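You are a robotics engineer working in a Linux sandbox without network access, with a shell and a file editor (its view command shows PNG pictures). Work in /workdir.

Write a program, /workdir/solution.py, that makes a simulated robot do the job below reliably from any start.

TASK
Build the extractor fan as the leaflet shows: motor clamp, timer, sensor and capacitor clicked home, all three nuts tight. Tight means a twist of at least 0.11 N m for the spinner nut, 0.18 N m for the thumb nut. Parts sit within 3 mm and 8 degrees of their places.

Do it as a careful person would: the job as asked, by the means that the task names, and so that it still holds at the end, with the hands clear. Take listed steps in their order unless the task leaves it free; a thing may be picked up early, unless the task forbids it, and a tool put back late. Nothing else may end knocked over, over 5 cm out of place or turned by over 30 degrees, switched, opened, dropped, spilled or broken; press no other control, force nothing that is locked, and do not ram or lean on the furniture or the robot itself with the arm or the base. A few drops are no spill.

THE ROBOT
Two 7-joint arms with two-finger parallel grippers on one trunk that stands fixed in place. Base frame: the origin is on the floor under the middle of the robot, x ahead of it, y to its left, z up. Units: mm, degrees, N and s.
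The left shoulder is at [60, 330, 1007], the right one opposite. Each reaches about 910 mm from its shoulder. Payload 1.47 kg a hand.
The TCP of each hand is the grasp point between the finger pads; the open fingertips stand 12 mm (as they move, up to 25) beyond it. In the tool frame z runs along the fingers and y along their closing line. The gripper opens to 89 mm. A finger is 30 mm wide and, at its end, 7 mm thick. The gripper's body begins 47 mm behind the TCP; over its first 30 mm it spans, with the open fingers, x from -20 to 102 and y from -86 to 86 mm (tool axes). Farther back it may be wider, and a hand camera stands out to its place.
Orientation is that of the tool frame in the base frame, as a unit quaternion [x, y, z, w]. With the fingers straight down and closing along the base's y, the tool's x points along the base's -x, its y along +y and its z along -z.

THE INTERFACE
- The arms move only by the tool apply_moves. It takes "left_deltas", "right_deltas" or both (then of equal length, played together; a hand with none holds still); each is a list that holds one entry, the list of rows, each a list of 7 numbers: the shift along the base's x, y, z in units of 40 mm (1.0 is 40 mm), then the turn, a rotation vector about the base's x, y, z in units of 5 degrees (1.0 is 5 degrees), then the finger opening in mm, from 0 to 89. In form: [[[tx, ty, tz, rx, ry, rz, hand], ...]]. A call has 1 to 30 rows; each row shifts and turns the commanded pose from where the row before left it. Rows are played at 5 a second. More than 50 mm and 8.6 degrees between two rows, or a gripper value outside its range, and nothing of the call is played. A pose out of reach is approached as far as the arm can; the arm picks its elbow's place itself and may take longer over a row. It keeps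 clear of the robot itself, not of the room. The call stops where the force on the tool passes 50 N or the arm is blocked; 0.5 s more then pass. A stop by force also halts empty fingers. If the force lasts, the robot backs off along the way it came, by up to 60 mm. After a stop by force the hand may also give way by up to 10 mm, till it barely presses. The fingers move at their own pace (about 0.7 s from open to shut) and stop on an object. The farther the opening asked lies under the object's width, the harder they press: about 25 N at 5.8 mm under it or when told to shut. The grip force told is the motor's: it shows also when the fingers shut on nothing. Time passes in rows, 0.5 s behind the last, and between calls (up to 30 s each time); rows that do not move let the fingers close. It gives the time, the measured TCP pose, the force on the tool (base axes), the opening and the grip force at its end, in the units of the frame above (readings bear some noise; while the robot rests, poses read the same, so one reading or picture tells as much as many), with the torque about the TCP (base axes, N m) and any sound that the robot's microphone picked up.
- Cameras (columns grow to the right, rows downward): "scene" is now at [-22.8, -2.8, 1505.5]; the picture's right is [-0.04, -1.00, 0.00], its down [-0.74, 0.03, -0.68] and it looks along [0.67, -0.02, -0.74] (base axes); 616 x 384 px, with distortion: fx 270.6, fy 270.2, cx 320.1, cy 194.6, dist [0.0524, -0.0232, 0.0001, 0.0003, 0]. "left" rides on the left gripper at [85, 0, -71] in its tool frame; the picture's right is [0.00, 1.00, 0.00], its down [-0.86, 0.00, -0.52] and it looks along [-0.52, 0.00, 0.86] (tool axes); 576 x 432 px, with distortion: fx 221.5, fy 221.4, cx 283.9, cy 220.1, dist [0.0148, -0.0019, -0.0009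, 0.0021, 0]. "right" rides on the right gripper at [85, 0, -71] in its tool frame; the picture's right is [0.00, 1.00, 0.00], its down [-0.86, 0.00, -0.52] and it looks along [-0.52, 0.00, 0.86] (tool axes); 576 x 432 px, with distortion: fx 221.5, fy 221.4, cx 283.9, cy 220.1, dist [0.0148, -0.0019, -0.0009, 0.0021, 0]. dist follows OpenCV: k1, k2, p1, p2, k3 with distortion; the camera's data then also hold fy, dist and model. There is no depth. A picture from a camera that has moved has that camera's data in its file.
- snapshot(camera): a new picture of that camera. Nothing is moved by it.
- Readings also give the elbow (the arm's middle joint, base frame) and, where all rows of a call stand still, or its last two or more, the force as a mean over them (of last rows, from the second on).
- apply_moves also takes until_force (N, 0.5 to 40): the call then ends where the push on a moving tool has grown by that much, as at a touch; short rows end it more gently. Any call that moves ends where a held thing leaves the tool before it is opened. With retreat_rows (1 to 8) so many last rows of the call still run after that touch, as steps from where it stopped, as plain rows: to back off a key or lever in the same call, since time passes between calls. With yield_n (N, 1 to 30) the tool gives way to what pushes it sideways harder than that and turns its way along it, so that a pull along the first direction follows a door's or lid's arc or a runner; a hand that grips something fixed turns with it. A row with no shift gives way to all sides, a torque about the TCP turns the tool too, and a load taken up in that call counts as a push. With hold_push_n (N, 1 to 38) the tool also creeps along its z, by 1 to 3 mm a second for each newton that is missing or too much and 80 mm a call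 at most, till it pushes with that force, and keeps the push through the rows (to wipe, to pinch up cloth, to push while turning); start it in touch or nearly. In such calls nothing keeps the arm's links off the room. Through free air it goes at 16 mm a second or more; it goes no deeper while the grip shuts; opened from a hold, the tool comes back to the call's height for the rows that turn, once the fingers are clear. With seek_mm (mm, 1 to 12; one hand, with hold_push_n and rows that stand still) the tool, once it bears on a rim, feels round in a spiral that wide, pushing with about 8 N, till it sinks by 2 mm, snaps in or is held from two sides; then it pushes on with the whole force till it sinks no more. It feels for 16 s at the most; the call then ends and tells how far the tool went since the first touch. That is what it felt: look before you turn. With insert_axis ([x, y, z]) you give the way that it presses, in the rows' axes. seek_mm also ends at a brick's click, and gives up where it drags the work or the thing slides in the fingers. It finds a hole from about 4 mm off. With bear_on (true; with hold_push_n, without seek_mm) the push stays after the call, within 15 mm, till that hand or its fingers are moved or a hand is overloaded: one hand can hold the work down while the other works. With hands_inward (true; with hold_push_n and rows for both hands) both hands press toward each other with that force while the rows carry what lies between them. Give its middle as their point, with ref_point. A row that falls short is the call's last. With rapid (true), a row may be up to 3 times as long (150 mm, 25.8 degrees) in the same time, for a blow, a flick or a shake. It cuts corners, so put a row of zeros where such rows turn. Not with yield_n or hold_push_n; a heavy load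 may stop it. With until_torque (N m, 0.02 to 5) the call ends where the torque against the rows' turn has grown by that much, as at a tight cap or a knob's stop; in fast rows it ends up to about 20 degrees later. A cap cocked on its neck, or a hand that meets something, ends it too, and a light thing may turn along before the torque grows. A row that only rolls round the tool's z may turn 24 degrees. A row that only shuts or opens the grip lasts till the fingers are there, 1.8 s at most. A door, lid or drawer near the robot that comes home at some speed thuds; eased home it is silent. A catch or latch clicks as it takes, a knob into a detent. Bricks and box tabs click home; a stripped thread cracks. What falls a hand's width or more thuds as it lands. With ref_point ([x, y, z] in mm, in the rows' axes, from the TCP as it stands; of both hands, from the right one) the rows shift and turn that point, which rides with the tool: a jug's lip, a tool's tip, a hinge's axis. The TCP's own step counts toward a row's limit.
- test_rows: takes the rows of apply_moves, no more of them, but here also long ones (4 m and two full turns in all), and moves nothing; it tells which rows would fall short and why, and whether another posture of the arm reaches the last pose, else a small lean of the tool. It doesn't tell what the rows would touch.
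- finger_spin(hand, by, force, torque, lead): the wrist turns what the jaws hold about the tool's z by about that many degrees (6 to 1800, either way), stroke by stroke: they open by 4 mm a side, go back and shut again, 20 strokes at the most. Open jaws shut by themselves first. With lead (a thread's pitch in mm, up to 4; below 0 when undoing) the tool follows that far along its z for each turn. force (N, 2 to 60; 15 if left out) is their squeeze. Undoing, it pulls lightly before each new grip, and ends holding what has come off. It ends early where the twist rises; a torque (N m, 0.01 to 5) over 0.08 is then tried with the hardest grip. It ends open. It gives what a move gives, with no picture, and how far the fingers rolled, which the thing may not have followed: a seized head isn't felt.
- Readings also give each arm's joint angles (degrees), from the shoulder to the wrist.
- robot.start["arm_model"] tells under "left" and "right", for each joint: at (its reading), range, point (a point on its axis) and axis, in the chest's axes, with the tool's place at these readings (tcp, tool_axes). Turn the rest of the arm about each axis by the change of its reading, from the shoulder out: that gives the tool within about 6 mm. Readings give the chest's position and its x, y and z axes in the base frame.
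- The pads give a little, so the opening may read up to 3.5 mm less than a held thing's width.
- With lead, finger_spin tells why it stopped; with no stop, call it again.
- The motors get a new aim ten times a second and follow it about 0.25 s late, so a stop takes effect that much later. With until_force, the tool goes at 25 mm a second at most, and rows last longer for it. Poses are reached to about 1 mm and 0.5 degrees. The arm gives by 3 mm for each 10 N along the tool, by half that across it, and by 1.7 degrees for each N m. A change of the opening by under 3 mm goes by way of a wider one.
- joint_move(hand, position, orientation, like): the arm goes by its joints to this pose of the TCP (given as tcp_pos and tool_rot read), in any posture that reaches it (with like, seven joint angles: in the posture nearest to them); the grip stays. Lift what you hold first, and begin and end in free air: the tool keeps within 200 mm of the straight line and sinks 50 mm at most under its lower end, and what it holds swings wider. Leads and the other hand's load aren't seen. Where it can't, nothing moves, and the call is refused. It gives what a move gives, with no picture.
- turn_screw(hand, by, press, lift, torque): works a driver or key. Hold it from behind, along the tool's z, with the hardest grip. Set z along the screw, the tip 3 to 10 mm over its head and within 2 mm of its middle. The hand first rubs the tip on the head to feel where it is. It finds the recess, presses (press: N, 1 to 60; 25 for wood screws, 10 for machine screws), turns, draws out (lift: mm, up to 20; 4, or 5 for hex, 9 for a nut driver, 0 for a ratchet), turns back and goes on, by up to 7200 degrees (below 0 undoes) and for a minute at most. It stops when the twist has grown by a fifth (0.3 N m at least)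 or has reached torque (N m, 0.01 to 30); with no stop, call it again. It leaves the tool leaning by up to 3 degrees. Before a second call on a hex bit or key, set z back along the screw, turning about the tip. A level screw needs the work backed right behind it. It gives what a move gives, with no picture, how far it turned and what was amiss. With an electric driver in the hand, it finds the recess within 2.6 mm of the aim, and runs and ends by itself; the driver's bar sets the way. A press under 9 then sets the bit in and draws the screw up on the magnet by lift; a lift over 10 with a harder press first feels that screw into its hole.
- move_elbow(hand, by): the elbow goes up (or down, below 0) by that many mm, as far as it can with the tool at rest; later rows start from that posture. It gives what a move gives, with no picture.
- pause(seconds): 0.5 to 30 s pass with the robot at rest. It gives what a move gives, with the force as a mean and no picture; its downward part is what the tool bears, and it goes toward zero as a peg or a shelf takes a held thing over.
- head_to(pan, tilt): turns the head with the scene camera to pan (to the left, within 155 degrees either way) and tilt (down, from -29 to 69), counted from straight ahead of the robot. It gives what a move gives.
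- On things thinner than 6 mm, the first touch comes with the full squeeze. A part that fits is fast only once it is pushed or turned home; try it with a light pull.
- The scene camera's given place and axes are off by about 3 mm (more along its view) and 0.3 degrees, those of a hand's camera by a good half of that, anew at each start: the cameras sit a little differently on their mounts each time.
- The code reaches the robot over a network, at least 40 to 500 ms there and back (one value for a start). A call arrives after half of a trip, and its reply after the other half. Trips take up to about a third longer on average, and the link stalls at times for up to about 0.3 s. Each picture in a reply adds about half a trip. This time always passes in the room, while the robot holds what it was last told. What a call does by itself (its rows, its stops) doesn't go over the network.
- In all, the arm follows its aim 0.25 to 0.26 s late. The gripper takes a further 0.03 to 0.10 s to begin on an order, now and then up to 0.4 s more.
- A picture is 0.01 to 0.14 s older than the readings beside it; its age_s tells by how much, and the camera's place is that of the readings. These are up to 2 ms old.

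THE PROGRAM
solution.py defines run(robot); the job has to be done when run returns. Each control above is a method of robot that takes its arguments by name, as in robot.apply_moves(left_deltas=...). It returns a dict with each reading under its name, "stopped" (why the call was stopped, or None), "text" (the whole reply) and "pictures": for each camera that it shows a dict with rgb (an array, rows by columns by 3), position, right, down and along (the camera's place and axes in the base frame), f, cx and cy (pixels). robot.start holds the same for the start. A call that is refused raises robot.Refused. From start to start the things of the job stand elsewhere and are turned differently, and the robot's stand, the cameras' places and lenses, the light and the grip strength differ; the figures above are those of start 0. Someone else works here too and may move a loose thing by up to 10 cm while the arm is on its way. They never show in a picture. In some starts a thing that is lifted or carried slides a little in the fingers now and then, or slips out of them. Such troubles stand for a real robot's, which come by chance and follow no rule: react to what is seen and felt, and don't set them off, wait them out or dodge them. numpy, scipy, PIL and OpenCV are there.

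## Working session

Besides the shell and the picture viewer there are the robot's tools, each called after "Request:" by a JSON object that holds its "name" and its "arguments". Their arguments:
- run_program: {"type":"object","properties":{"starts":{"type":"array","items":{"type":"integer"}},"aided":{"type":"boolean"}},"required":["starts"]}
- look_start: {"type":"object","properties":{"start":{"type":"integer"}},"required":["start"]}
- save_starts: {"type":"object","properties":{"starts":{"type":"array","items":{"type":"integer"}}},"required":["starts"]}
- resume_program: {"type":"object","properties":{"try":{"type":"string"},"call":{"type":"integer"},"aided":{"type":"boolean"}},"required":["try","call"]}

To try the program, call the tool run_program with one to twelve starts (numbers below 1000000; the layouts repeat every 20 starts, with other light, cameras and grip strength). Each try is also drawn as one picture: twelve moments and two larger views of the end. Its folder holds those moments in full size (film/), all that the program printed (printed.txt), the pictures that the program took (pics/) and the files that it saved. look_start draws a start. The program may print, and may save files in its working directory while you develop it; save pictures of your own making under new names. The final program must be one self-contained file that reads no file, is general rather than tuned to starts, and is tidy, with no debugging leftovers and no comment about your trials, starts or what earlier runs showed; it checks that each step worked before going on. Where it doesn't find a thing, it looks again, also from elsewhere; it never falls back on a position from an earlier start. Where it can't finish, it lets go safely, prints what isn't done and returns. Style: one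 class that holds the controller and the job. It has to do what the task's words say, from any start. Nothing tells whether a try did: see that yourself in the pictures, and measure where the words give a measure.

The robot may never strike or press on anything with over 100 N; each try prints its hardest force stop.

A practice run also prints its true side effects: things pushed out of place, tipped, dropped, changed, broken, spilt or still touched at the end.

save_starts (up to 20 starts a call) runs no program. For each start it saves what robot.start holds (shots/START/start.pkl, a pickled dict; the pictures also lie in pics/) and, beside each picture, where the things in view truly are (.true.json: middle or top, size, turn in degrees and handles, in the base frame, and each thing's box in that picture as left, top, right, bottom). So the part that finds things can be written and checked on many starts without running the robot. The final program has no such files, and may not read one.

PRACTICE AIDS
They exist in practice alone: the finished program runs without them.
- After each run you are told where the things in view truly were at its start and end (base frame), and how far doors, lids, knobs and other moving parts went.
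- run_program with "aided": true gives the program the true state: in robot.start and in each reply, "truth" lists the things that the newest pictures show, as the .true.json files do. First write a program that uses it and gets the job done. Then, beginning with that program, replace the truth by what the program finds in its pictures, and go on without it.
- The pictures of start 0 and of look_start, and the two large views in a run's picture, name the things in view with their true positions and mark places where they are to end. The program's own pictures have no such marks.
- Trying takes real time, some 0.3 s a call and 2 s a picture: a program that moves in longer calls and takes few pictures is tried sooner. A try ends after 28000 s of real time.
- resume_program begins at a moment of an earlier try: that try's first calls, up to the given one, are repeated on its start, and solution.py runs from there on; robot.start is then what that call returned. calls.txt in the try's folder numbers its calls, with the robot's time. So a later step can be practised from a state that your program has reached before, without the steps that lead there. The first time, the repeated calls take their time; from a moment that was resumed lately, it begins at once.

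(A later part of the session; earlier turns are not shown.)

```bash
cd /workdir/dev; ls -la . src; cat mk.sh; cat hooks.py; wc -l src/*
```

```text
.:
total 10628
drwxr-xr-x 3 agent agent    4096 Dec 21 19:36 .
drwxr-xr-x 8 agent agent    4096 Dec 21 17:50 ..
-rw-r--r-- 1 agent agent    3152 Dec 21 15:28 base.py
-rw-r--r-- 1 agent agent    1176 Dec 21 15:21 cam.py
-rw-r--r-- 1 agent agent    2369 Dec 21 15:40 colstat.py
-rw-r--r-- 1 agent agent    2124 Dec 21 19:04 exp1.py
-rw-r--r-- 1 agent agent    3475 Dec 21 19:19 exp2.py
-rw-r--r-- 1 agent agent     610 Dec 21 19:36 exp3.py
-rw-r--r-- 1 agent agent    1435 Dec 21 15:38 fing.py
-rw-r--r-- 1 agent agent    3303 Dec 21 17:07 fing2.py
-rw-r--r-- 1 agent agent    2444 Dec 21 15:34 fith.py
-rw-r--r-- 1 agent agent     819 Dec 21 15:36 fith2.py
-rw-r--r-- 1 agent agent    3146 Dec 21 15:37 fitp.py
-rw-r--r-- 1 agent agent    6404 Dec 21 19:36 hooks.py
-rw-r--r-- 1 agent agent     997 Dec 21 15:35 hpar.pkl
-rw-r--r-- 1 agent agent     843 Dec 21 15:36 hpar2.pkl
-rw-r--r-- 1 agent agent     697 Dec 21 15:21 layouts.py
-rwxr-xr-x 1 agent agent     232 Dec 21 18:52 lg.sh
-rw-r--r-- 1 agent agent    1058 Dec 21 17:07 link.py
-rw-r--r-- 1 agent agent    1547 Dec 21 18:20 lv.py
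-rw-r--r-- 1 agent agent  248960 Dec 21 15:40 mask89.npy
-rwxr-xr-x 1 agent agent     177 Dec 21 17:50 mk.sh
-rw-r--r-- 1 agent agent    1098 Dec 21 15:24 mont.py
-rw-r--r-- 1 agent agent     281 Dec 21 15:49 pp.sh
-rw-r--r-- 1 agent agent     638 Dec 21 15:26 rect.py
-rw-r--r-- 1 agent agent     997 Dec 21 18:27 res.py
-rw-r--r-- 1 agent agent    1116 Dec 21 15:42 run1.py
-rw-r--r-- 1 agent agent     749 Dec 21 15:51 run2.py
-rw-r--r-- 1 agent agent    1099 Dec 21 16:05 run3.py
-rw-r--r-- 1 agent agent    2831 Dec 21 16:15 run4.py
-rw-r--r-- 1 agent agent     759 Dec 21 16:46 run5.py
-rw-r--r-- 1 agent agent     679 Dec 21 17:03 run6.py
-rw-r--r-- 1 agent agent 2770623 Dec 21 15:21 scenes0.png
-rw-r--r-- 1 agent agent 2794548 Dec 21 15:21 scenes1.png
drwxr-xr-x 2 agent agent    4096 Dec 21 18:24 src
-rw-r--r-- 1 agent agent 1450217 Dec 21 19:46 t.png
-rw-r--r-- 1 agent agent     337 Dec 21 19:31 t1.py
-rw-r--r-- 1 agent agent 3448766 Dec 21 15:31 t2.png
-rw-r--r-- 1 agent agent    2851 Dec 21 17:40 tdet.py
-rw-r--r-- 1 agent agent    1055 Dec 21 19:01 tempty.py
-rw-r--r-- 1 agent agent    2130 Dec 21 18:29 tplan.py
-rw-r--r-- 1 agent agent    7889 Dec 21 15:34 vis.py

src:
total 80
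drwxr-xr-x 2 agent agent  4096 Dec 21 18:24 .
drwxr-xr-x 3 agent agent  4096 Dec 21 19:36 ..
-rw-r--r-- 1 agent agent  6684 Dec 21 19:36 1_geometry.py
-rw-r--r-- 1 agent agent  8511 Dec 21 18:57 2_models.py
-rw-r--r-- 1 agent agent 13570 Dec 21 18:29 3_vision.py
-rw-r--r-- 1 agent agent 35846 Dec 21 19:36 4_builder.py
#!/bin/bash
cd /workdir/dev; cat src/[1-9]_*.py > ../solution.py
[ "$1" = final ] || cat hooks.py >> ../solution.py
python3 -m py_compile ../solution.py && wc -l ../solution.py


# ================= development only =================
import pickle, time, traceback, re
_L = open('log.txt', 'w')
_TN = {'fan housing': HOUSING, 'fan motor': 'motor', 'motor clamp': 'motor clamp', 'timer module': 'timer', 'humidity sensor': 'sensor', 'capacitor': 'capacitor', 'impeller': 'impeller', 'spinner nut': 'spinner nut', 'duct ring': 'duct ring', 'fan grille': 'grille', 'thumb nut': 'thumb nut', 'fan leaflet': LEAFLET}
_D = [0]
def _f(x):
    if isinstance(x, np.ndarray) and x.shape == (4, 4):
        z = x[:3, 2] * np.sign(x[2, 2])
        return '<%.1f %.1f %.1f y%.1f t%.1f>' % (*x[:3, 3], heading(x), np.degrees(np.arccos(min(1, z[2]))))
    if isinstance(x, Plan): return 'Plan(%s %s w%g g%s -> %s)' % (x.name, x.hand, x.pinch.width, _f(x.grasp), _f(x.goal))
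    if isinstance(x, (float, np.floating)): return '%.2f' % x
    if isinstance(x, SimpleNamespace): return 'v%s' % getattr(x, 'n', '')
    if isinstance(x, Prism): return 'P'
    if isinstance(x, np.ndarray): return str(x.round(2).tolist()) if x.size < 8 else 'arr'
    if isinstance(x, (list, tuple)): return '[' + ' '.join(map(_f, x[:6])) + ']'
    return str(x)
def log(*a): print(' ' * _D[0] + ' '.join(map(_f, a)), file=_L, flush=True)
class Proxy:
    def __init__(s, r): s.r = r; s.start = r.start; s.Refused = r.Refused; s.n = 0; s.pic = None; s.truth = None
    def __getattr__(s, k):
        def call(**kw):
            s.n += 1; R = getattr(s.r, k)(**kw)
            if k == 'snapshot': s.pic = R['pictures'][kw['camera']]; s.truth = R.get('truth'); R.get('heard') and log('SNAPSHOT HEARD', R['heard']); return R
            h = kw.get('hand') or ('left' if 'left_deltas' in kw else 'right')
            x = {a: b for a, b in R.items() if not a.startswith(('left_', 'right_', 'chest', 'head', 'truth', 'text', 'pictures', 'left joints', 'right joints', 'stopped in')) and a != 't' and b is not None}
            log('.%d %s t%.0f %s n%s p%s F%s M%s o%s %s' % (s.n, k[:5], R['t'], h[0], len(kw.get(h + '_deltas', [[]])[0]), R[h + '_tcp_pos'], R[h + '_force'], R[h + '_moment'][2], R[h + '_opening'], re.sub(r'stopped in row (\d+) \(\w+ hand\): the force on the tool changed by as much[^"]*', r'TOUCH \1', str(x))[:260] if x else ''))
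            return R
        return call
class Logged(FanBuilder):
    def keep(s, v, hand):
        v.n = s.robot.n; p = dict(s.robot.pic); p['rgb'] = cv2.imencode('.png', p['rgb'])[1]
        pickle.dump(dict(pic=p, hand=hand, camera=v.camera, tool=s.tool(hand) if hand in SHOULDERS else None, opening=s.readings.get(hand + '_opening'), loose=dict(s.loose), fitted=dict(s.fitted), in_hand=s.in_hand, held=s.held and (s.held.name, s.held.grasp), truth=s.robot.truth, table=None if s.table is None else np.packbits(s.table), stack=[f.name for f in traceback.extract_stack() if f.name in _W]), open('v%03d.pkl' % v.n, 'wb'))
    def look(s, hand):
        new = hand not in s.mount; v = super().look(hand); s.keep(v, hand)
        log('look', v, hand, 'bias', s.bias[hand][0], *(('mount', s.mount[hand][:3, 3] - CAMERA_MOUNT[:3, 3]) if new and hand in s.mount else ()))
        return v
    def measure(s, views, prisms, guess, spread, others, frame=None, *a, **kw):
        r = super().measure(views, prisms, guess, spread, others, frame, *a, **kw); F = guess if frame is None else frame
        if tuple(spread[:2]) != (0, 0): log('measure', ([n for n, k in KINDS.items() if k.prisms is prisms] + [HOUSING])[0], F[:3, :3].T @ (r[0] - guess)[:3, 3], F[:3, :3].T @ turn_between(guess, r[0]), r[1])
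        return r
    def review(s, views, focus=None):
        b = dict(s.loose); super().review(views, focus)
        for n in KINDS:
            if (n in b) != (n in s.loose) or n in b and norm((b[n] - s.loose[n])[:3, 3]) > 8: log('CHANGE', n, b.get(n), s.loose.get(n))
        for t in s.robot.truth or ():
            n = _TN[t['name']]; c = [(norm(f[:2, 3] - t['centre'][:2]), m) for m, f in s.loose.items() if m == n or n == 'thumb nut' and n in m]
            if c and min(c)[0] > 6 and t['foot_top_z'][0] < 743 or t['tilt'] > 3 and t['foot_top_z'][0] < 743: log('TRUTH differs', n, t['centre'], t['yaw'], t['tilt'])
    def check_hold(s, view):
        b = s.in_hand; super().check_hold(view); tr = [t for t in s.robot.truth or () if _TN[t['name']] in s.held.name and norm(np.subtract(t['centre'], s.tool(s.held.hand)[:3, 3])) < 75]
        log('hold', (s.in_hand - b)[2, 3], s.tool(s.held.hand) @ s.in_hand, [(t['centre'], t['yaw'], t['tilt'], t['foot_top_z']) for t in tr])
    def lower(s, hand, *a):
        r = super().lower(hand, *a)
        if s.in_hand is not None and HOUSING in s.loose and s.held.name in PARTS:
            e = inv(s.seat(s.held.name)) @ s.tool(hand) @ s.in_hand
            if norm(e[:2, 3]) < 20: log('LOW', s.held.name, e, r)
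        return r
    def confirm(s, name, hand):
        r = super().confirm(name, hand)
        log('TRUTH', [(t['name'], t['centre'], t['yaw'], t['tilt'], t['foot_top_z']) for t in s.robot.truth or () if _TN[t['name']] in (HOUSING, name) or _TN[t['name']] == name[-9:]]); return r
_W = 'survey plan_to_seat plan_relay take set_down bring_housing_near insert click screw confirm fit hover find_level check_hold settle recover press relatch'.split()
def _wrap(k):
    f = getattr(Logged, k, None)
    if f is None: return
    def g(s, *a, **kw):
        quiet = k in ('settle', 'check_hold', 'hover', 'survey', 'recover', 'plan_to_seat')
        if not quiet: log('>' + k, *a)
        _D[0] += 1
        try: r = f(s, *a, **kw)
        except Exception as e:
            _D[0] -= 1; log('!' + k, repr(e)); raise
        _D[0] -= 1
        if k == 'settle': log('settled', (a[1] - s.tool(a[0]) @ a[2])[:3, 3], turn_between(s.tool(a[0]) @ a[2], a[1]))
        elif r is not None and not quiet: log('<' + k, r)
        return r
    setattr(Logged, k, g)
for _k in _W: _wrap(_k)
def run(robot):
    t0 = time.time(); b = Logged(Proxy(robot))
    try: b.build()
    except Stop: print('STOP')
    except Exception: print(traceback.format_exc()[-400:]); log(traceback.format_exc())
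    log('END', b.done, 'real %.0f cpu %.0f' % (time.time() - t0, time.process_time()))

class Stop(BaseException): pass
_fails = [0]
_fit = Logged.fit
def _fit2(s, name):
    try: return _fit(s, name)
    except RuntimeError:
        _fails[0] += 1
        if _fails[0] >= MAXFAIL: raise Stop()
        raise
Logged.fit = _fit2
MAXFAIL = 8
  163 src/1_geometry.py
  166 src/2_models.py
  260 src/3_vision.py
  676 src/4_builder.py
 1265 total
```

```bash
cd /workdir/dev; cat src/1_geometry.py src/2_models.py
```

```text
"""Builds the extractor fan from the parts on the table, in the leaflet's order.

Every thing is modelled by a few prisms. The models are found in the pictures by colour and
shape, measured on their edges, and used to plan grasps that are in reach and clear of the
rest. Poses are 4 x 4 matrices; units are mm, degrees, N and N m.
"""
from collections import namedtuple
from functools import lru_cache
from itertools import product
from types import SimpleNamespace

import cv2
import numpy as np
from numpy.linalg import inv, norm
from scipy.spatial.transform import Rotation


# ---------------------------------------------------------------- poses and shapes

def pose(position=(0, 0, 0), yaw=0, turn=None):
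    """A pose from a position and either a yaw or a rotation vector."""
    matrix = np.eye(4)
    vector = np.array([0, 0, yaw] if turn is None else turn, float)
    matrix[:3, :3] = Rotation.from_rotvec(vector, degrees=True).as_matrix()
    matrix[:3, 3] = position
    return matrix


def carried(frame, points):
    return points @ frame[:3, :3].T + frame[:3, 3]


def raised(frame, height):
    return pose((0, 0, height)) @ frame


def turn_between(start, goal):
    return Rotation.from_matrix(goal[:3, :3] @ start[:3, :3].T).as_rotvec(degrees=True)


def wrapped(angle, period=360):
    return (angle + period / 2) % period - period / 2


def heading(frame):
    """The yaw of a frame, told by its y axis, which for a tool is the closing line."""
    return np.degrees(np.arctan2(-frame[0, 1], frame[1, 1]))


def upright(frame, height):
    """The frame stood level at a height."""
    return pose((*frame[:2, 3], height), heading(frame))


def box(length, width, x=0, y=0):
    return np.array([[-1, -1], [1, -1], [1, 1], [-1, 1]]) * [length / 2, width / 2] + [x, y]


def disc(diameter, x=0, y=0):
    return np.array([x, y, diameter / 2])


# A prism from z = low to high in the frame `at`; outline and hole are discs or convex polygons.
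Prism = namedtuple("Prism", "colour outline low high hole at", defaults=(None, np.eye(4)))


def placed(prisms, frame):
    return [prism._replace(at=frame @ prism.at) for prism in prisms]


def corners(prism):
    shape = prism.outline if prism.outline.ndim == 2 else box(*[2 * prism.outline[2]] * 2, *prism.outline[:2])
    return carried(prism.at, np.array([(x, y, z) for x, y in shape for z in (prism.low, prism.high)]))


def boxed(prisms):
    """Each prism with the lowest and highest corner of a roomy box round it."""
    return [(prism, corners(prism).min(0) - 25, corners(prism).max(0) + 25) for prism in prisms]


def side_normals(polygon):
    sides = np.diff(polygon, axis=0, append=polygon[:1])
    return sides[:, ::-1] * (1, -1) / np.hypot(*sides.T)[:, None]


def outside(shape, points):
    """How far points lie outside a flat shape (below zero: inside)."""
    if shape.ndim == 1:
        return np.hypot(points[:, 0] - shape[0], points[:, 1] - shape[1]) - shape[2]
    normals = side_normals(shape)
    return (points[:, :2] @ normals.T - (shape * normals).sum(1)).max(1)


def distances(prism, points):
    local = carried(inv(prism.at), points)
    aside = outside(prism.outline, local)
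    if prism.hole is not None:
        aside = np.maximum(aside, -outside(prism.hole, local))
    beyond = np.maximum(local[:, 2] - prism.high, prism.low - local[:, 2])
    return np.hypot(np.maximum(aside, 0), np.maximum(beyond, 0))


def crossing(shape, eye, rays):
    """Where rays enter and leave the endless column over a flat shape."""
    if shape.ndim == 1:
        start = eye[:2] - shape[:2]
        a, b = rays[:, 0] ** 2 + rays[:, 1] ** 2 + 1e-12, rays[:, :2] @ start
        square = b * b - a * (start @ start - shape[2] ** 2)
        root = np.sqrt(np.maximum(square, 0))
        return np.where(square > 0, (-b - root) / a, np.inf), (root - b) / a
    normals = side_normals(shape)
    slope = normals @ rays[:, :2].T + 1e-12
    steps = ((shape - eye[:2]) * normals).sum(1)[:, None] / slope
    return np.where(slope < 0, steps, -np.inf).max(0), np.where(slope > 0, steps, np.inf).min(0)


def cast(prisms, eye, rays):
    """For each ray: the depth of its first hit, the prism hit (or -1), and if on an end face."""
    depth, index = np.full(len(rays), np.inf), np.full(len(rays), -1)
    on_end = np.zeros(len(rays), bool)
    for number, prism in enumerate(prisms):
        start, ways = (eye - prism.at[:3, 3]) @ prism.at[:3, :3], rays @ prism.at[:3, :3]
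        ends = (np.array([[prism.low], [prism.high]]) - start[2]) / (ways[:, 2] + 1e-12)
        enter, leave = crossing(prism.outline, start, ways)
        enter, leave = np.maximum(enter, ends.min(0)), np.minimum(leave, ends.max(0))
        if prism.hole is not None:
            gap_start, gap_end = crossing(prism.hole, start, ways)
            enter = np.where((enter >= gap_start) & (enter < gap_end), gap_end, enter)
        hit = (enter < leave) & (enter > 0) & (enter < depth)
        depth[hit], index[hit], on_end[hit] = enter[hit], number, (enter == ends.min(0))[hit]
    return depth, index, on_end


def along(start, end, spacing):
    """Points spread over a line, each with the line's direction."""
    start, end = np.array(start, float), np.array(end, float)
    count = max(1, int(norm(end - start) / spacing))
    points = start + (end - start) * (np.arange(count)[:, None] + 0.5) / count
    return np.hstack([points, 0 * points + (end - start) / norm(end - start)])


def contour(prism, eye, spacing):
    """Points on all edges of a prism, and on its silhouette for that eye, with their directions."""
    lines, levels = [], (prism.low, prism.high)
    for shape in (prism.outline, prism.hole):
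        if shape is None:
            continue
        if shape.ndim == 2:
            uprights = shape
            for (start, end), z in product(zip(shape, np.roll(shape, -1, 0)), levels):
                lines.append(along((*start, z), (*end, z), spacing))
        else:
            angles = np.linspace(0, 2 * np.pi, max(12, int(2 * np.pi * shape[2] / spacing)), False)
            ring = np.c_[np.cos(angles), np.sin(angles), 0 * angles]
            lines += [np.c_[ring * shape[2] + (*shape[:2], z), np.cross((0, 0, 1), ring)] for z in levels]
            x, y = carried(inv(prism.at), eye)[:2] - shape[:2]
            angles = np.arctan2(y, x) + np.array([1, -1]) * np.arccos(min(1, shape[2] / np.hypot(x, y)))
            uprights = shape[:2] + shape[2] * np.c_[np.cos(angles), np.sin(angles)]
        lines += [along((*foot, prism.low), (*foot, prism.high), spacing) for foot in uprights]
    lines = np.vstack(lines)
    return np.c_[carried(prism.at, lines[:, :3]), lines[:, 3:] @ prism.at[:3, :3].T]


# ---------------------------------------------------------------- the fan and its parts

TABLE = np.array([78.0, 98, 84])
WHITE, PALE, GREY, BLACK = (150, 148, 142), (115, 115, 115), (82, 84, 84), (40, 41, 41)
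IRON, STEEL, BRASS, COPPER = (59, 60, 58), (111, 110, 105), (107, 87, 30), (115, 68, 34)
BLUE, GREEN, ORANGE, BORE = (54, 85, 139), (50, 109, 68), (171, 98, 38), (40, 20, 5)
FAN_X, SOCKET_X, SOCKET_Y, POST = -34, 74, 46, 50.91


def housing_prisms():
    prisms = [Prism(WHITE, box(216, 148), 0, 14, box(210, 142)),
              Prism(WHITE, box(214, 146), 0, 6, disc(100, FAN_X)),
              Prism(WHITE, box(47, 47, FAN_X), 6, 18, box(42, 42, FAN_X)),
              Prism(BLACK, disc(29, SOCKET_X), 6, 18, disc(23, SOCKET_X))]
    prisms += [Prism(WHITE, box(*size, FAN_X), 0, 6) for size in ((104, 8), (8, 104), (56, 56))]
    prisms += [Prism(WHITE, box(5, 10, 58.5), 6, 18, at=pose((FAN_X, 0, 0), yaw)) for yaw in range(0, 360, 90)]
    for colour, side in ((GREEN, 1), (BLUE, -1)):
        socket, post = (SOCKET_X, side * SOCKET_Y), (FAN_X + side * POST, side * POST)
        prisms += [Prism(colour, box(41, 33, *socket), 6, 18, box(35, 27, *socket)),
                   Prism(WHITE, disc(14, *post), 6, 76), Prism(STEEL, disc(6, *post), 76, 94)]
    return prisms


def impeller_prisms():
    blade = np.array([[12, -5.6], [43.5, -13], [43.5, 13], [12, 5.6]])
    pitch = pose(turn=(19.4, 0, 0))
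    return [Prism(ORANGE, disc(30), 0, 21.7), Prism(BORE, disc(6.3), 0.1, 21.8)] + [
        Prism(ORANGE, blade, -1, 1, at=pose((0, 0, 5.5), yaw) @ pitch) for yaw in range(0, 360, 60)]


def grille_prisms():
    prisms = [Prism(WHITE, disc(117), 0, 5.5, disc(100.5)), Prism(WHITE, disc(30), 0, 21),
              Prism(WHITE, box(4, 104), 0, 5)]
    prisms += [Prism(WHITE, box(2 * np.sqrt(52 ** 2 - y * y), 3, 0, y), 0.5, 4.5) for y in range(-40, 41, 10)]
    for ear in (POST, -POST):
        prisms += [Prism(WHITE, disc(24, ear, ear), 0, 5.5, disc(7.8, ear, ear)),
                   Prism(WHITE, box(14, 15.7, np.sign(ear) * 59), 0, 5.5, at=pose(yaw=45))]
    return prisms


# A way to pinch a thing: the closing line's directions in its frame, the width met, the height
# of the fingertips, the pinched point, and that point's offset along the closing line.
Pinch = namedtuple("Pinch", "directions width height point offset", defaults=((0, 0), 0))
# period: the turn after which the thing looks the same; seat: its place in the housing;
# entry: how far over the seat it has to be lined up; thread: how far over it a nut comes to rest.
Kind = namedtuple("Kind", "prisms radius period pinches seat entry clicks thread torque",
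                  defaults=((), None, 0, False, 0, 0))
ROUND = 15
ANY, SQUARE = range(0, 360, ROUND), range(0, 360, 90)
MODULE_PINCHES = [Pinch((0, 180), 26, 19), Pinch((90, 270), 34, 19)]
HOUSING, LEAFLET = "fan housing", "leaflet"

PARTS = {
    "motor": Kind([Prism(IRON, box(39.2, 39.2), 0.4, 21.6), Prism(COPPER, disc(24.5), 22, 27.5),
                   Prism(STEEL, disc(5.8), 28, 59.6)],
                  29, 90, [Pinch(SQUARE, 40, 13)], (FAN_X, 0, 6), 12),
    "motor clamp": Kind([Prism(BLACK, box(55, 55), 0, 26, disc(26))],
                        39, 90, [Pinch(SQUARE, 54.5, 8)], (FAN_X, 0, 6), 12, True),
    "timer": Kind([Prism(GREEN, box(32.8, 24.8), 0.6, 35.4)],
                  22, 180, MODULE_PINCHES, (SOCKET_X, SOCKET_Y, 6), 12, True),
    "sensor": Kind([Prism(BLUE, box(32.8, 24.8), 0.6, 35.4)],
                   22, 180, MODULE_PINCHES, (SOCKET_X, -SOCKET_Y, 6), 12, True),
    "capacitor": Kind([Prism(BLACK, disc(21.8), 0.4, 39.5), Prism(WHITE, disc(18.5), 30, 40)],
                      11, ROUND, [Pinch(ANY, 22, 20)], (SOCKET_X, 0, 6), 12, True),
    "impeller": Kind(impeller_prisms(), 45, 60, [Pinch(ANY, 30, 14)], (FAN_X, 0, 34), 32),
    "spinner nut": Kind([Prism(BLACK, disc(25.8), 0.5, 15.5)],
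                        13, ROUND, [Pinch(ANY, 25.5, 3)], (FAN_X, 0, 56), 10, False, 6, 0.15),
    "duct ring": Kind([Prism(GREY, disc(108), 0, 69.8, disc(100.5)), Prism(PALE, disc(108), 69.8, 70, disc(100.5))],
                      54, ROUND, [Pinch(ANY, 5.5, 50, offset=offset) for offset in (50.85, -50.85)],
                      (FAN_X, 0, 6), 12),
    "grille": Kind(grille_prisms(), 84, 180, [Pinch(ANY, 29.7, 7)], (FAN_X, 0, 76), 18),
    **{name: Kind([Prism(BRASS, disc(26), 1, 15.5), Prism(BORE, disc(6), 15, 15.6)],
                  13, ROUND, [Pinch(ANY, 26, 3)], (FAN_X + post, post, 81), 13, False, 6, 0.23)
       for name, post in (("first thumb nut", POST), ("second thumb nut", -POST))},
}
KINDS = {
    HOUSING: Kind(housing_prisms(), 131, 360,
                  [Pinch(ANY, 14, 48, (FAN_X + post, post)) for post in (POST, -POST)]),
    LEAFLET: Kind([Prism(WHITE, np.array([[-96, 0], [97, 0], [38, 265]]), -210, 210,
                         at=pose(turn=(90, 0, 0)))], 231, 120),
    **PARTS,
}


# ---------------------------------------------------------------- the arms and hands

SHOULDERS = {"left": np.array([60.0, 330, 1007]), "right": np.array([60.0, -330, 1007])}
FINGERS_DOWN = pose(turn=(0, 180, 0))
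CAMERA_MOUNT = np.array([[0, -0.8559, -0.5172, 85], [1, 0, 0, 0], [0, -0.5172, 0.8559, -71], [0, 0, 0, 1]])
WRIST_BACK, WRIST_ASIDE, FULL_STRETCH = 247, 76, 640


def tool_pose(position, yaw, lean=0):
    """Fingers down, closing along y turned by yaw, and leaning towards the camera's side."""
    return pose(position, yaw) @ pose(turn=(0, lean, 0)) @ FINGERS_DOWN


def fingertip(opening):
    """How far the fingertips stand beyond the TCP."""
    return np.sqrt(55 ** 2 - (opening / 2 - 9) ** 2) - 30


def bearing(hand, position):
    x, y = position[:2] - SHOULDERS[hand][:2]
    return np.degrees(np.arctan2(y, x))


def roll(hand, tool):
    """The tool's yaw against the arm: the last joint is in the middle of its range at 180."""
    return (heading(tool) - bearing(hand, tool[:3, 3])) % 360


def stretch(hand, tool):
    """The distance from the shoulder to the wrist joint."""
    way = SHOULDERS[hand] - carried(tool, np.array([0, 0, -WRIST_BACK]))
    x, y, z = way @ tool[:3, :3]
    return np.hypot(np.hypot(x, y) - WRIST_ASIDE, z)


def finger_blocks(opening):
    """The lowest and highest corners of blocks that enclose the fingers and their links."""
    steps = ((15.5, 0, 7.5, 37, 0), (15.5, 0, 11.5, 45, 17), (18, 0, 20, 60, 34), (18, 10, 41, 68, 47))
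    half, tip = opening / 2, fingertip(opening)
    return [((-x, side * (half + inner), tip - back), (x, side * (half + outer), tip - front))
            for side in (1, -1) for x, inner, outer, back, front in steps]


BODY_BLOCKS = [((-20, -65, -77), (20, 65, -47)), ((-38, -65, -140), (38, 65, -72)),
               ((20, -32, -110), (105, 32, -47)), ((-55, -55, -300), (55, 55, -140))]


@lru_cache(None)
def hand_surface(opening):
    """Points spread over the hand, in the tool frame."""
    points = []
    for blocks, spacing in ((finger_blocks(opening), 8), (BODY_BLOCKS[:3], 12), (BODY_BLOCKS[3:], 30)):
        for low, high in blocks:
            axes = [np.linspace(a, b, int(abs(b - a) / spacing) + 2) for a, b in zip(low, high)]
            grid = np.array(list(product(*axes)))
            points.append(grid[(np.isclose(grid, low) | np.isclose(grid, high)).any(1)])
    return np.vstack(points)


def pad_edges(opening):
    """The sharp edges of the fingers, as points, directions and ways out of the finger."""
    edges = (((-14.41, 0.05, -5.7), (-14.41, 0.05, -31.7), (0, -1, 0)),
             ((10.4, 0.05, -1.69), (-10.4, 0.05, -1.69), (0, -1, 0)),
             ((15.95, 6.93, -4.85), (15.95, 6.93, -16.85), (0, 1, 0)),
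             ((15.95, 3.2, -2.85), (15.95, 5.6, -2.85), (0, 0, 1)),
             ((8.01, 13.84, -21), (8.01, 13.84, -33), (0, 1, 0)))
    lines = []
    for start, end, out in edges:
        line = along(start, end, min(1.6, norm(np.subtract(end, start)) / 5))
        line[:, :3] += (0, opening / 2, fingertip(opening))
        lines.append(np.c_[line, np.tile(out, (len(line), 1))])
    lines = np.vstack(lines)
    return np.vstack([lines, lines * np.tile((1, -1, 1), 3)])


def grasp_pose(pinch, direction, lean):
    """The tool in the thing's frame; the lowest corner of the fingertips keeps its height."""
    lift = 8 * np.cos(np.radians(lean)) + 15 * np.sin(np.radians(abs(lean)))
    middle = pose((*pinch.point, pinch.height + lift), direction) @ tool_pose((0, pinch.offset, 0), 0, lean)
    return middle @ pose((0, 0, 8 - fingertip(pinch.width)))
```

```bash
cd /workdir/dev; cat src/3_vision.py
```

```text
# ---------------------------------------------------------------- pictures

CELL = 2.5
MAP_X, MAP_Y = np.arange(250, 1150, CELL), np.arange(-900, 900, CELL)


def camera_pose(picture):
    frame = pose(picture["position"])
    frame[:3, :3] = Rotation.from_matrix(np.c_[picture["right"], picture["down"], picture["along"]]).as_matrix()
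    return frame


def pixels(view, points):
    """Where points show in a view; those far out of its field go off the picture."""
    local, lens = carried(inv(view.camera), points), view.lens
    x, y = np.moveaxis(np.clip(local[..., :2] / np.maximum(local[..., 2:], 1), -2, 2), -1, 0)
    k1, k2, p1, p2, k3 = lens["dist"]
    r = x * x + y * y
    gain = 1 + np.polyval((k3, k2, k1, 0), np.minimum(r, 3))
    return np.stack([lens["f"] * (x * gain + 2 * p1 * x * y + p2 * (r + 2 * x * x)) + lens["cx"],
                     lens["fy"] * (y * gain + 2 * p2 * x * y + p1 * (r + 2 * y * y)) + lens["cy"]], -1)


def sampled(image, spots, method=cv2.INTER_LINEAR):
    """The image at a table of pixel positions, and zero off the picture."""
    return cv2.remap(image, spots.astype(np.float32), None, method)


def make_view(picture, camera, hands):
    """A picture ready for use; `hands` holds the pose and the blocks of each hand that may show."""
    image = cv2.GaussianBlur(picture["rgb"].astype(np.float32), (0, 0), 0.6)
    view = SimpleNamespace(lens=picture, camera=camera, eye=camera[:3, 3], image=image, map=None)
    clear = np.ones(image.shape[:2], np.uint8)
    for tool, blocks in hands:
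        if norm(tool[:3, 3] - view.eye) < 130:
            clear[int(picture["cy"] + 0.7 * picture["fy"]):] = 0
        for low, high in blocks:
            points = carried(tool, np.array(list(product(*zip(low, high)))))
            if carried(inv(camera), points)[:, 2].min() > 10:
                cv2.fillConvexPoly(clear, cv2.convexHull(pixels(view, points).round().astype(np.int32)), 0)
    view.clear = cv2.erode(clear, np.ones((7, 7), np.uint8), borderValue=0)
    return view


def tints(colours, table):
    """Colours as two hues and a brightness, all zero for the table's own colour."""
    ratio = np.log((colours + 4) / (table + 4))
    tint = np.stack([3 * (ratio[..., 0] - ratio[..., 1]), 3 * (ratio[..., 2] - ratio[..., 1]), ratio.mean(-1)], -1)
    return (tint / np.sqrt(1 + (tint * tint).sum(-1, keepdims=True) / 2)).astype(np.float32)


def map_points(height, rows=slice(None), columns=slice(None)):
    x, y = np.meshgrid(MAP_X[rows], MAP_Y[columns], indexing="ij")
    return np.stack([x, y, np.full_like(x, height)], -1)


def lay_on_table(view, height):
    """Gives the view its map: the tints that it shows on the table's plane, and where it sees it."""
    spots = pixels(view, map_points(height))
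    blur = max(0.3, 0.4 * CELL * view.lens["f"] / (view.eye[2] - height))
    colours = sampled(cv2.GaussianBlur(view.image, (0, 0), blur), spots)
    view.seen = sampled(view.clear, spots, cv2.INTER_NEAREST) > 0
    hue = tints(colours, TABLE)
    greenish = view.seen & (abs(hue[..., 0] + hue[..., 1]) < 0.55) & (norm(hue, axis=2) < 0.75)
    view.map = tints(colours, np.median(colours[greenish], 0) if greenish.sum() > 200 else TABLE)
    view.bare = view.seen & (norm(view.map[..., :2], axis=2) < 0.25) & (abs(view.map[..., 2]) < 0.33)


def table_outline(views):
    """The map's cells that lie on the table top."""
    bare = np.any([view.bare for view in views], 0) & np.all([view.bare | ~view.seen for view in views], 0)
    top = cv2.morphologyEx(bare.astype(np.uint8), cv2.MORPH_OPEN, np.ones((15, 15)))
    if not top.any():
        raise RuntimeError("the table is not in sight")
    return cv2.fillConvexPoly(top, cv2.convexHull(cv2.findNonZero(top)), 1) > 0


def shadow_window(prisms, eye, height, margin):
    """The rows and columns of the map that prisms cover for an eye."""
    points = np.vstack([corners(prism) for prism in prisms])
    share = (eye[2] - height) / np.maximum(eye[2] - points[:, 2:], 0.4 * (eye[2] - height))
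    cells = (eye[:2] + (points[:, :2] - eye[:2]) * share - (MAP_X[0], MAP_Y[0])) / CELL
    low, high = (np.clip(ends, 0, (len(MAP_X), len(MAP_Y))).astype(int)
                 for ends in (cells.min(0) - margin, cells.max(0) + margin + 1))
    return slice(low[0], high[0]), slice(low[1], high[1])


def surfaces(prisms, eye, rays):
    """The colours that rays meet, and the light on them: sides get less than tops."""
    _, index, on_end = cast(prisms, eye, rays)
    colours = np.array([prism.colour for prism in prisms] + [TABLE])[index]
    return colours, np.where((index >= 0) & ~on_end, 0.7, 1)[:, None]


def drawn(prisms, eye, height, window):
    """The tints that prisms would give in a window of the map, and which cells they cover."""
    points = map_points(height, *window)
    colours = np.multiply(*surfaces(prisms, eye, points.reshape(-1, 3) - eye)).reshape(points.shape)
    return tints(cv2.GaussianBlur(colours, (0, 0), 0.7), TABLE), (colours != TABLE).any(2)


def covered(prisms, view, height):
    """The cells of the map that prisms cover in a view, with a border."""
    cells, window = np.zeros(view.seen.shape, np.uint8), shadow_window(prisms, view.eye, height, 1)
    if cells[window].size:
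        cells[window] = drawn(prisms, view.eye, height, window)[1]
    return cv2.dilate(cells, np.ones((5, 5))) > 0


def share_seen(prisms, view, usable, height):
    cells = covered(prisms, view, height)
    return (cells & usable).sum() / max(1, cells.sum())


def likeness(prisms, views, free, height, reach):
    """How like the maps the prisms look, from 0 to 1, when shifted by up to `reach` cells."""
    def slid(image, patch):
        return cv2.matchTemplate(image.astype(np.float32), patch.astype(np.float32), cv2.TM_CCORR)

    alike, total, full = np.zeros((2 * reach + 1,) * 2), 1e-6, 0
    border = 3 + int(np.ptp(corners(prisms[0]), axis=0).max() / 30)
    for view, usable in zip(views, free):
        window = rows, columns = shadow_window(prisms, view.eye, height, border + 1)
        if not usable[window].any():
            continue
        patch, body = drawn(prisms, view.eye, height, window)
        near = cv2.dilate(body.astype(np.uint8), np.ones((2 * border + 1,) * 2))
        around = rows.start - reach, rows.stop + reach, columns.start - reach, columns.stop + reach
        seen = cut(usable, *around)
        shown, energy = cut(view.map, *around) * seen[..., None], (patch * patch).sum(2)
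        weight = 1 / norm(view.eye - prisms[0].at[:3, 3])
        alike = alike + weight * 2 * slid(shown, patch)
        total = total + weight * (slid((shown * shown).sum(2), near) + slid(seen, energy))
        full = max(full, weight * 2 * energy.sum())
    return alike / np.maximum(total, 0.6 * full)


def cut(image, top, bottom, left, right):
    """A window of an image, filled with zeros where it lies beyond it."""
    window = np.zeros((bottom - top, right - left, *image.shape[2:]), image.dtype)
    inner = image[max(top, 0):bottom, max(left, 0):right]
    window[max(-top, 0):, max(-left, 0):][:inner.shape[0], :inner.shape[1]] = inner
    return window


def likely_places(kind, views, free, height, count):
    """The places where the maps have the most of a thing's main colours."""
    wanted = tints(0.85 * np.array([prism.colour for prism in kind.prisms[:2]]), TABLE)
    alike, seen = 0, 0.3
    for view, usable in zip(views, free):
        match = 2 * view.map @ wanted.T / ((view.map ** 2).sum(2, keepdims=True) + (wanted ** 2).sum(1))
        alike, seen = alike + np.maximum(match.max(2), 0) ** 2 * usable, seen + usable
    size = min(kind.radius, 100) / CELL
    score, places = cv2.GaussianBlur(alike / seen, (0, 0), 0.6 * size), []
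    for _ in range(count):
        row, column = np.unravel_index(score.argmax(), score.shape)
        places.append((MAP_X[row], MAP_Y[column], height))
        cv2.circle(score, (int(column), int(row)), int(size + 10), -1, -1)
    return places


def best_match(prisms, guesses, views, free, height, reach):
    """The best likeness, and its pose, near any of the guessed poses."""
    best = (-1, None)
    for guess in guesses:
        score = likeness(placed(prisms, guess), views, free, height, reach)
        row, column = np.unravel_index(score.argmax(), score.shape)
        if score[row, column] > best[0]:
            best = score[row, column], pose(((row - reach) * CELL, (column - reach) * CELL, 0)) @ guess
    return best


def detect(prisms, kind, views, free, height, places):
    """The best likeness of a thing, and its pose, in any turn near any of the places."""
    step = 15 if kind.radius > 40 else 22.5
    yaws = np.arange(0, kind.period, step) - kind.period // 2 // step * step
    guesses = [pose(place, yaw) for place in places for yaw in yaws]
    score, found = best_match(prisms, guesses, views, free, height, int((30 + kind.radius / 3) / CELL))
    for spread in (step, step / 2, step / 4, step / 8):
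        turns = (0,) if kind.period == ROUND else (0, -spread, spread)
        score, found = best_match(prisms, [found @ pose(yaw=yaw) for yaw in turns], views, free, height, 8)
    return score, found


def edge_normals(view, lines):
    """Where points on edges show, and the picture's directions across those edges."""
    spots = pixels(view, lines[:, :3])
    ways = pixels(view, lines[:, :3] + 0.1 * lines[:, 3:6]) - spots
    return spots, ways[:, ::-1] * (-1, 1) / (norm(ways, axis=1)[:, None] + 1e-12)


def visible_edges(view, prisms, others):
    """The points where prisms should stand out in a view, with the change of colour across them."""
    spacing = 2.5 * norm(view.eye - prisms[0].at[:3, 3]) / view.lens["f"]
    lines = np.vstack([contour(prism, view.eye, spacing) for prism in prisms])
    lines = lines[sampled(view.clear, pixels(view, lines[None, :, :3]), cv2.INTER_NEAREST)[0] > 0]
    scene, rays = prisms + others, lines[:, :3] - view.eye
    lines = lines[cast(scene, view.eye, rays)[0] > 1 - 0.4 / norm(rays, axis=1)]
    rays = lines[:, :3] - view.eye
    aside = np.cross(rays, lines[:, 3:])
    aside *= 0.8 / view.lens["f"] * norm(rays, axis=1)[:, None] / (norm(aside, axis=1)[:, None] + 1e-12)
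    ahead, behind = (surfaces(scene, view.eye, rays + way * aside) for way in (1, -1))
    change = np.multiply(*ahead) - np.multiply(*behind)
    # Creases count only on the matt white plastic; on the glossy parts highlights shift them.
    keep = (abs(change) > 10).any(1) & ((ahead[0] != behind[0]).any(1) | (ahead[0] == WHITE).all(1))
    return np.c_[lines, aside][keep], change[keep]


def edge_offsets(view, spots, normals, change, radius):
    """How far along the normals the picture's edges lie, and how strong they are."""
    steps = np.arange(-radius - 1, radius + 1.01, 0.25)
    line, aside = spots[:, None] + steps[:, None] * normals[:, None], normals[:, None, ::-1] * (1, -1)
    profile = sum(sampled(view.image, line + shift * aside, cv2.INTER_CUBIC) for shift in (-0.7, 0, 0.7)) / 3
    slope, steps = profile[:, 4:] - profile[:, :-4], steps[2:-2]
    signed = (slope * (change / norm(change, axis=1)[:, None])[:, None]).sum(2)
    slope = np.where(abs(change.mean(1))[:, None] > 25, signed, norm(slope, axis=2))
    before, here, after = slope[:, :-2], slope[:, 1:-1], slope[:, 2:]
    merit = np.where((here >= before) & (here > after), here * np.exp(-(steps[1:-1] / radius) ** 2), 0)
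    best = np.arange(len(spots)), merit.argmax(1)
    bend = np.minimum(before[best] - 2 * here[best] + after[best], -1e-6)
    offsets = steps[1:-1][best[1]] + 0.25 * np.clip(0.5 * (before[best] - after[best]) / bend, -1, 1)
    return offsets, np.where(merit[best] > 0, here[best], 0)


def align(views, edges, frame, spread, radii):
    """The motion that lays edges on those in the views, and the share of them that agree.

    edges(view, motion) gives points, directions and ways across, with the change of colour that
    way. spread tells how uncertain the shifts and turns are, in the axes of the frame.
    """
    def motion(amounts):
        return frame @ pose(amounts[:3], turn=amounts[3:]) @ inv(frame)

    spread, amounts, agreement = np.array(spread, float), np.zeros(6), 0
    for radius in radii:
        now, rows = motion(amounts), []
        nudges = [motion(amounts + 0.01 * step) @ inv(now) for step in np.diag(spread)]
        for view in views:
            lines, change = edges(view, now)
            if len(lines):
                spots, normals = edge_normals(view, lines)
                normals *= np.sign(((pixels(view, lines[:, :3] + 0.1 * lines[:, 6:]) - spots) * normals).sum(1))[:, None]
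                slopes = [((pixels(view, carried(nudge, lines[:, :3])) - spots) * normals).sum(1) / 0.01
                          for nudge in nudges]
                rows.append(np.column_stack([*slopes, *edge_offsets(view, spots, normals, change, radius)]))
        if sum(map(len, rows)) < 8:
            return now, 0
        rows = np.vstack(rows)
        slopes, offsets, strength = rows[:, :6], rows[:, 6], rows[:, 7]
        weights = trust = np.clip((strength - 2) / 8, 0, 1)
        for _ in range(6):
            step = np.linalg.solve(slopes.T @ (slopes * weights[:, None]) + np.eye(6),
                                   slopes.T @ (offsets * weights) - amounts / np.maximum(spread, 1e-9))
            misfit = offsets - slopes @ step
            weights = trust / (1 + (4 * misfit / radius) ** 2)
        amounts += step * spread
        agreement = np.mean((abs(misfit) < 0.8) & (strength > 3))
    return motion(amounts), agreement
```

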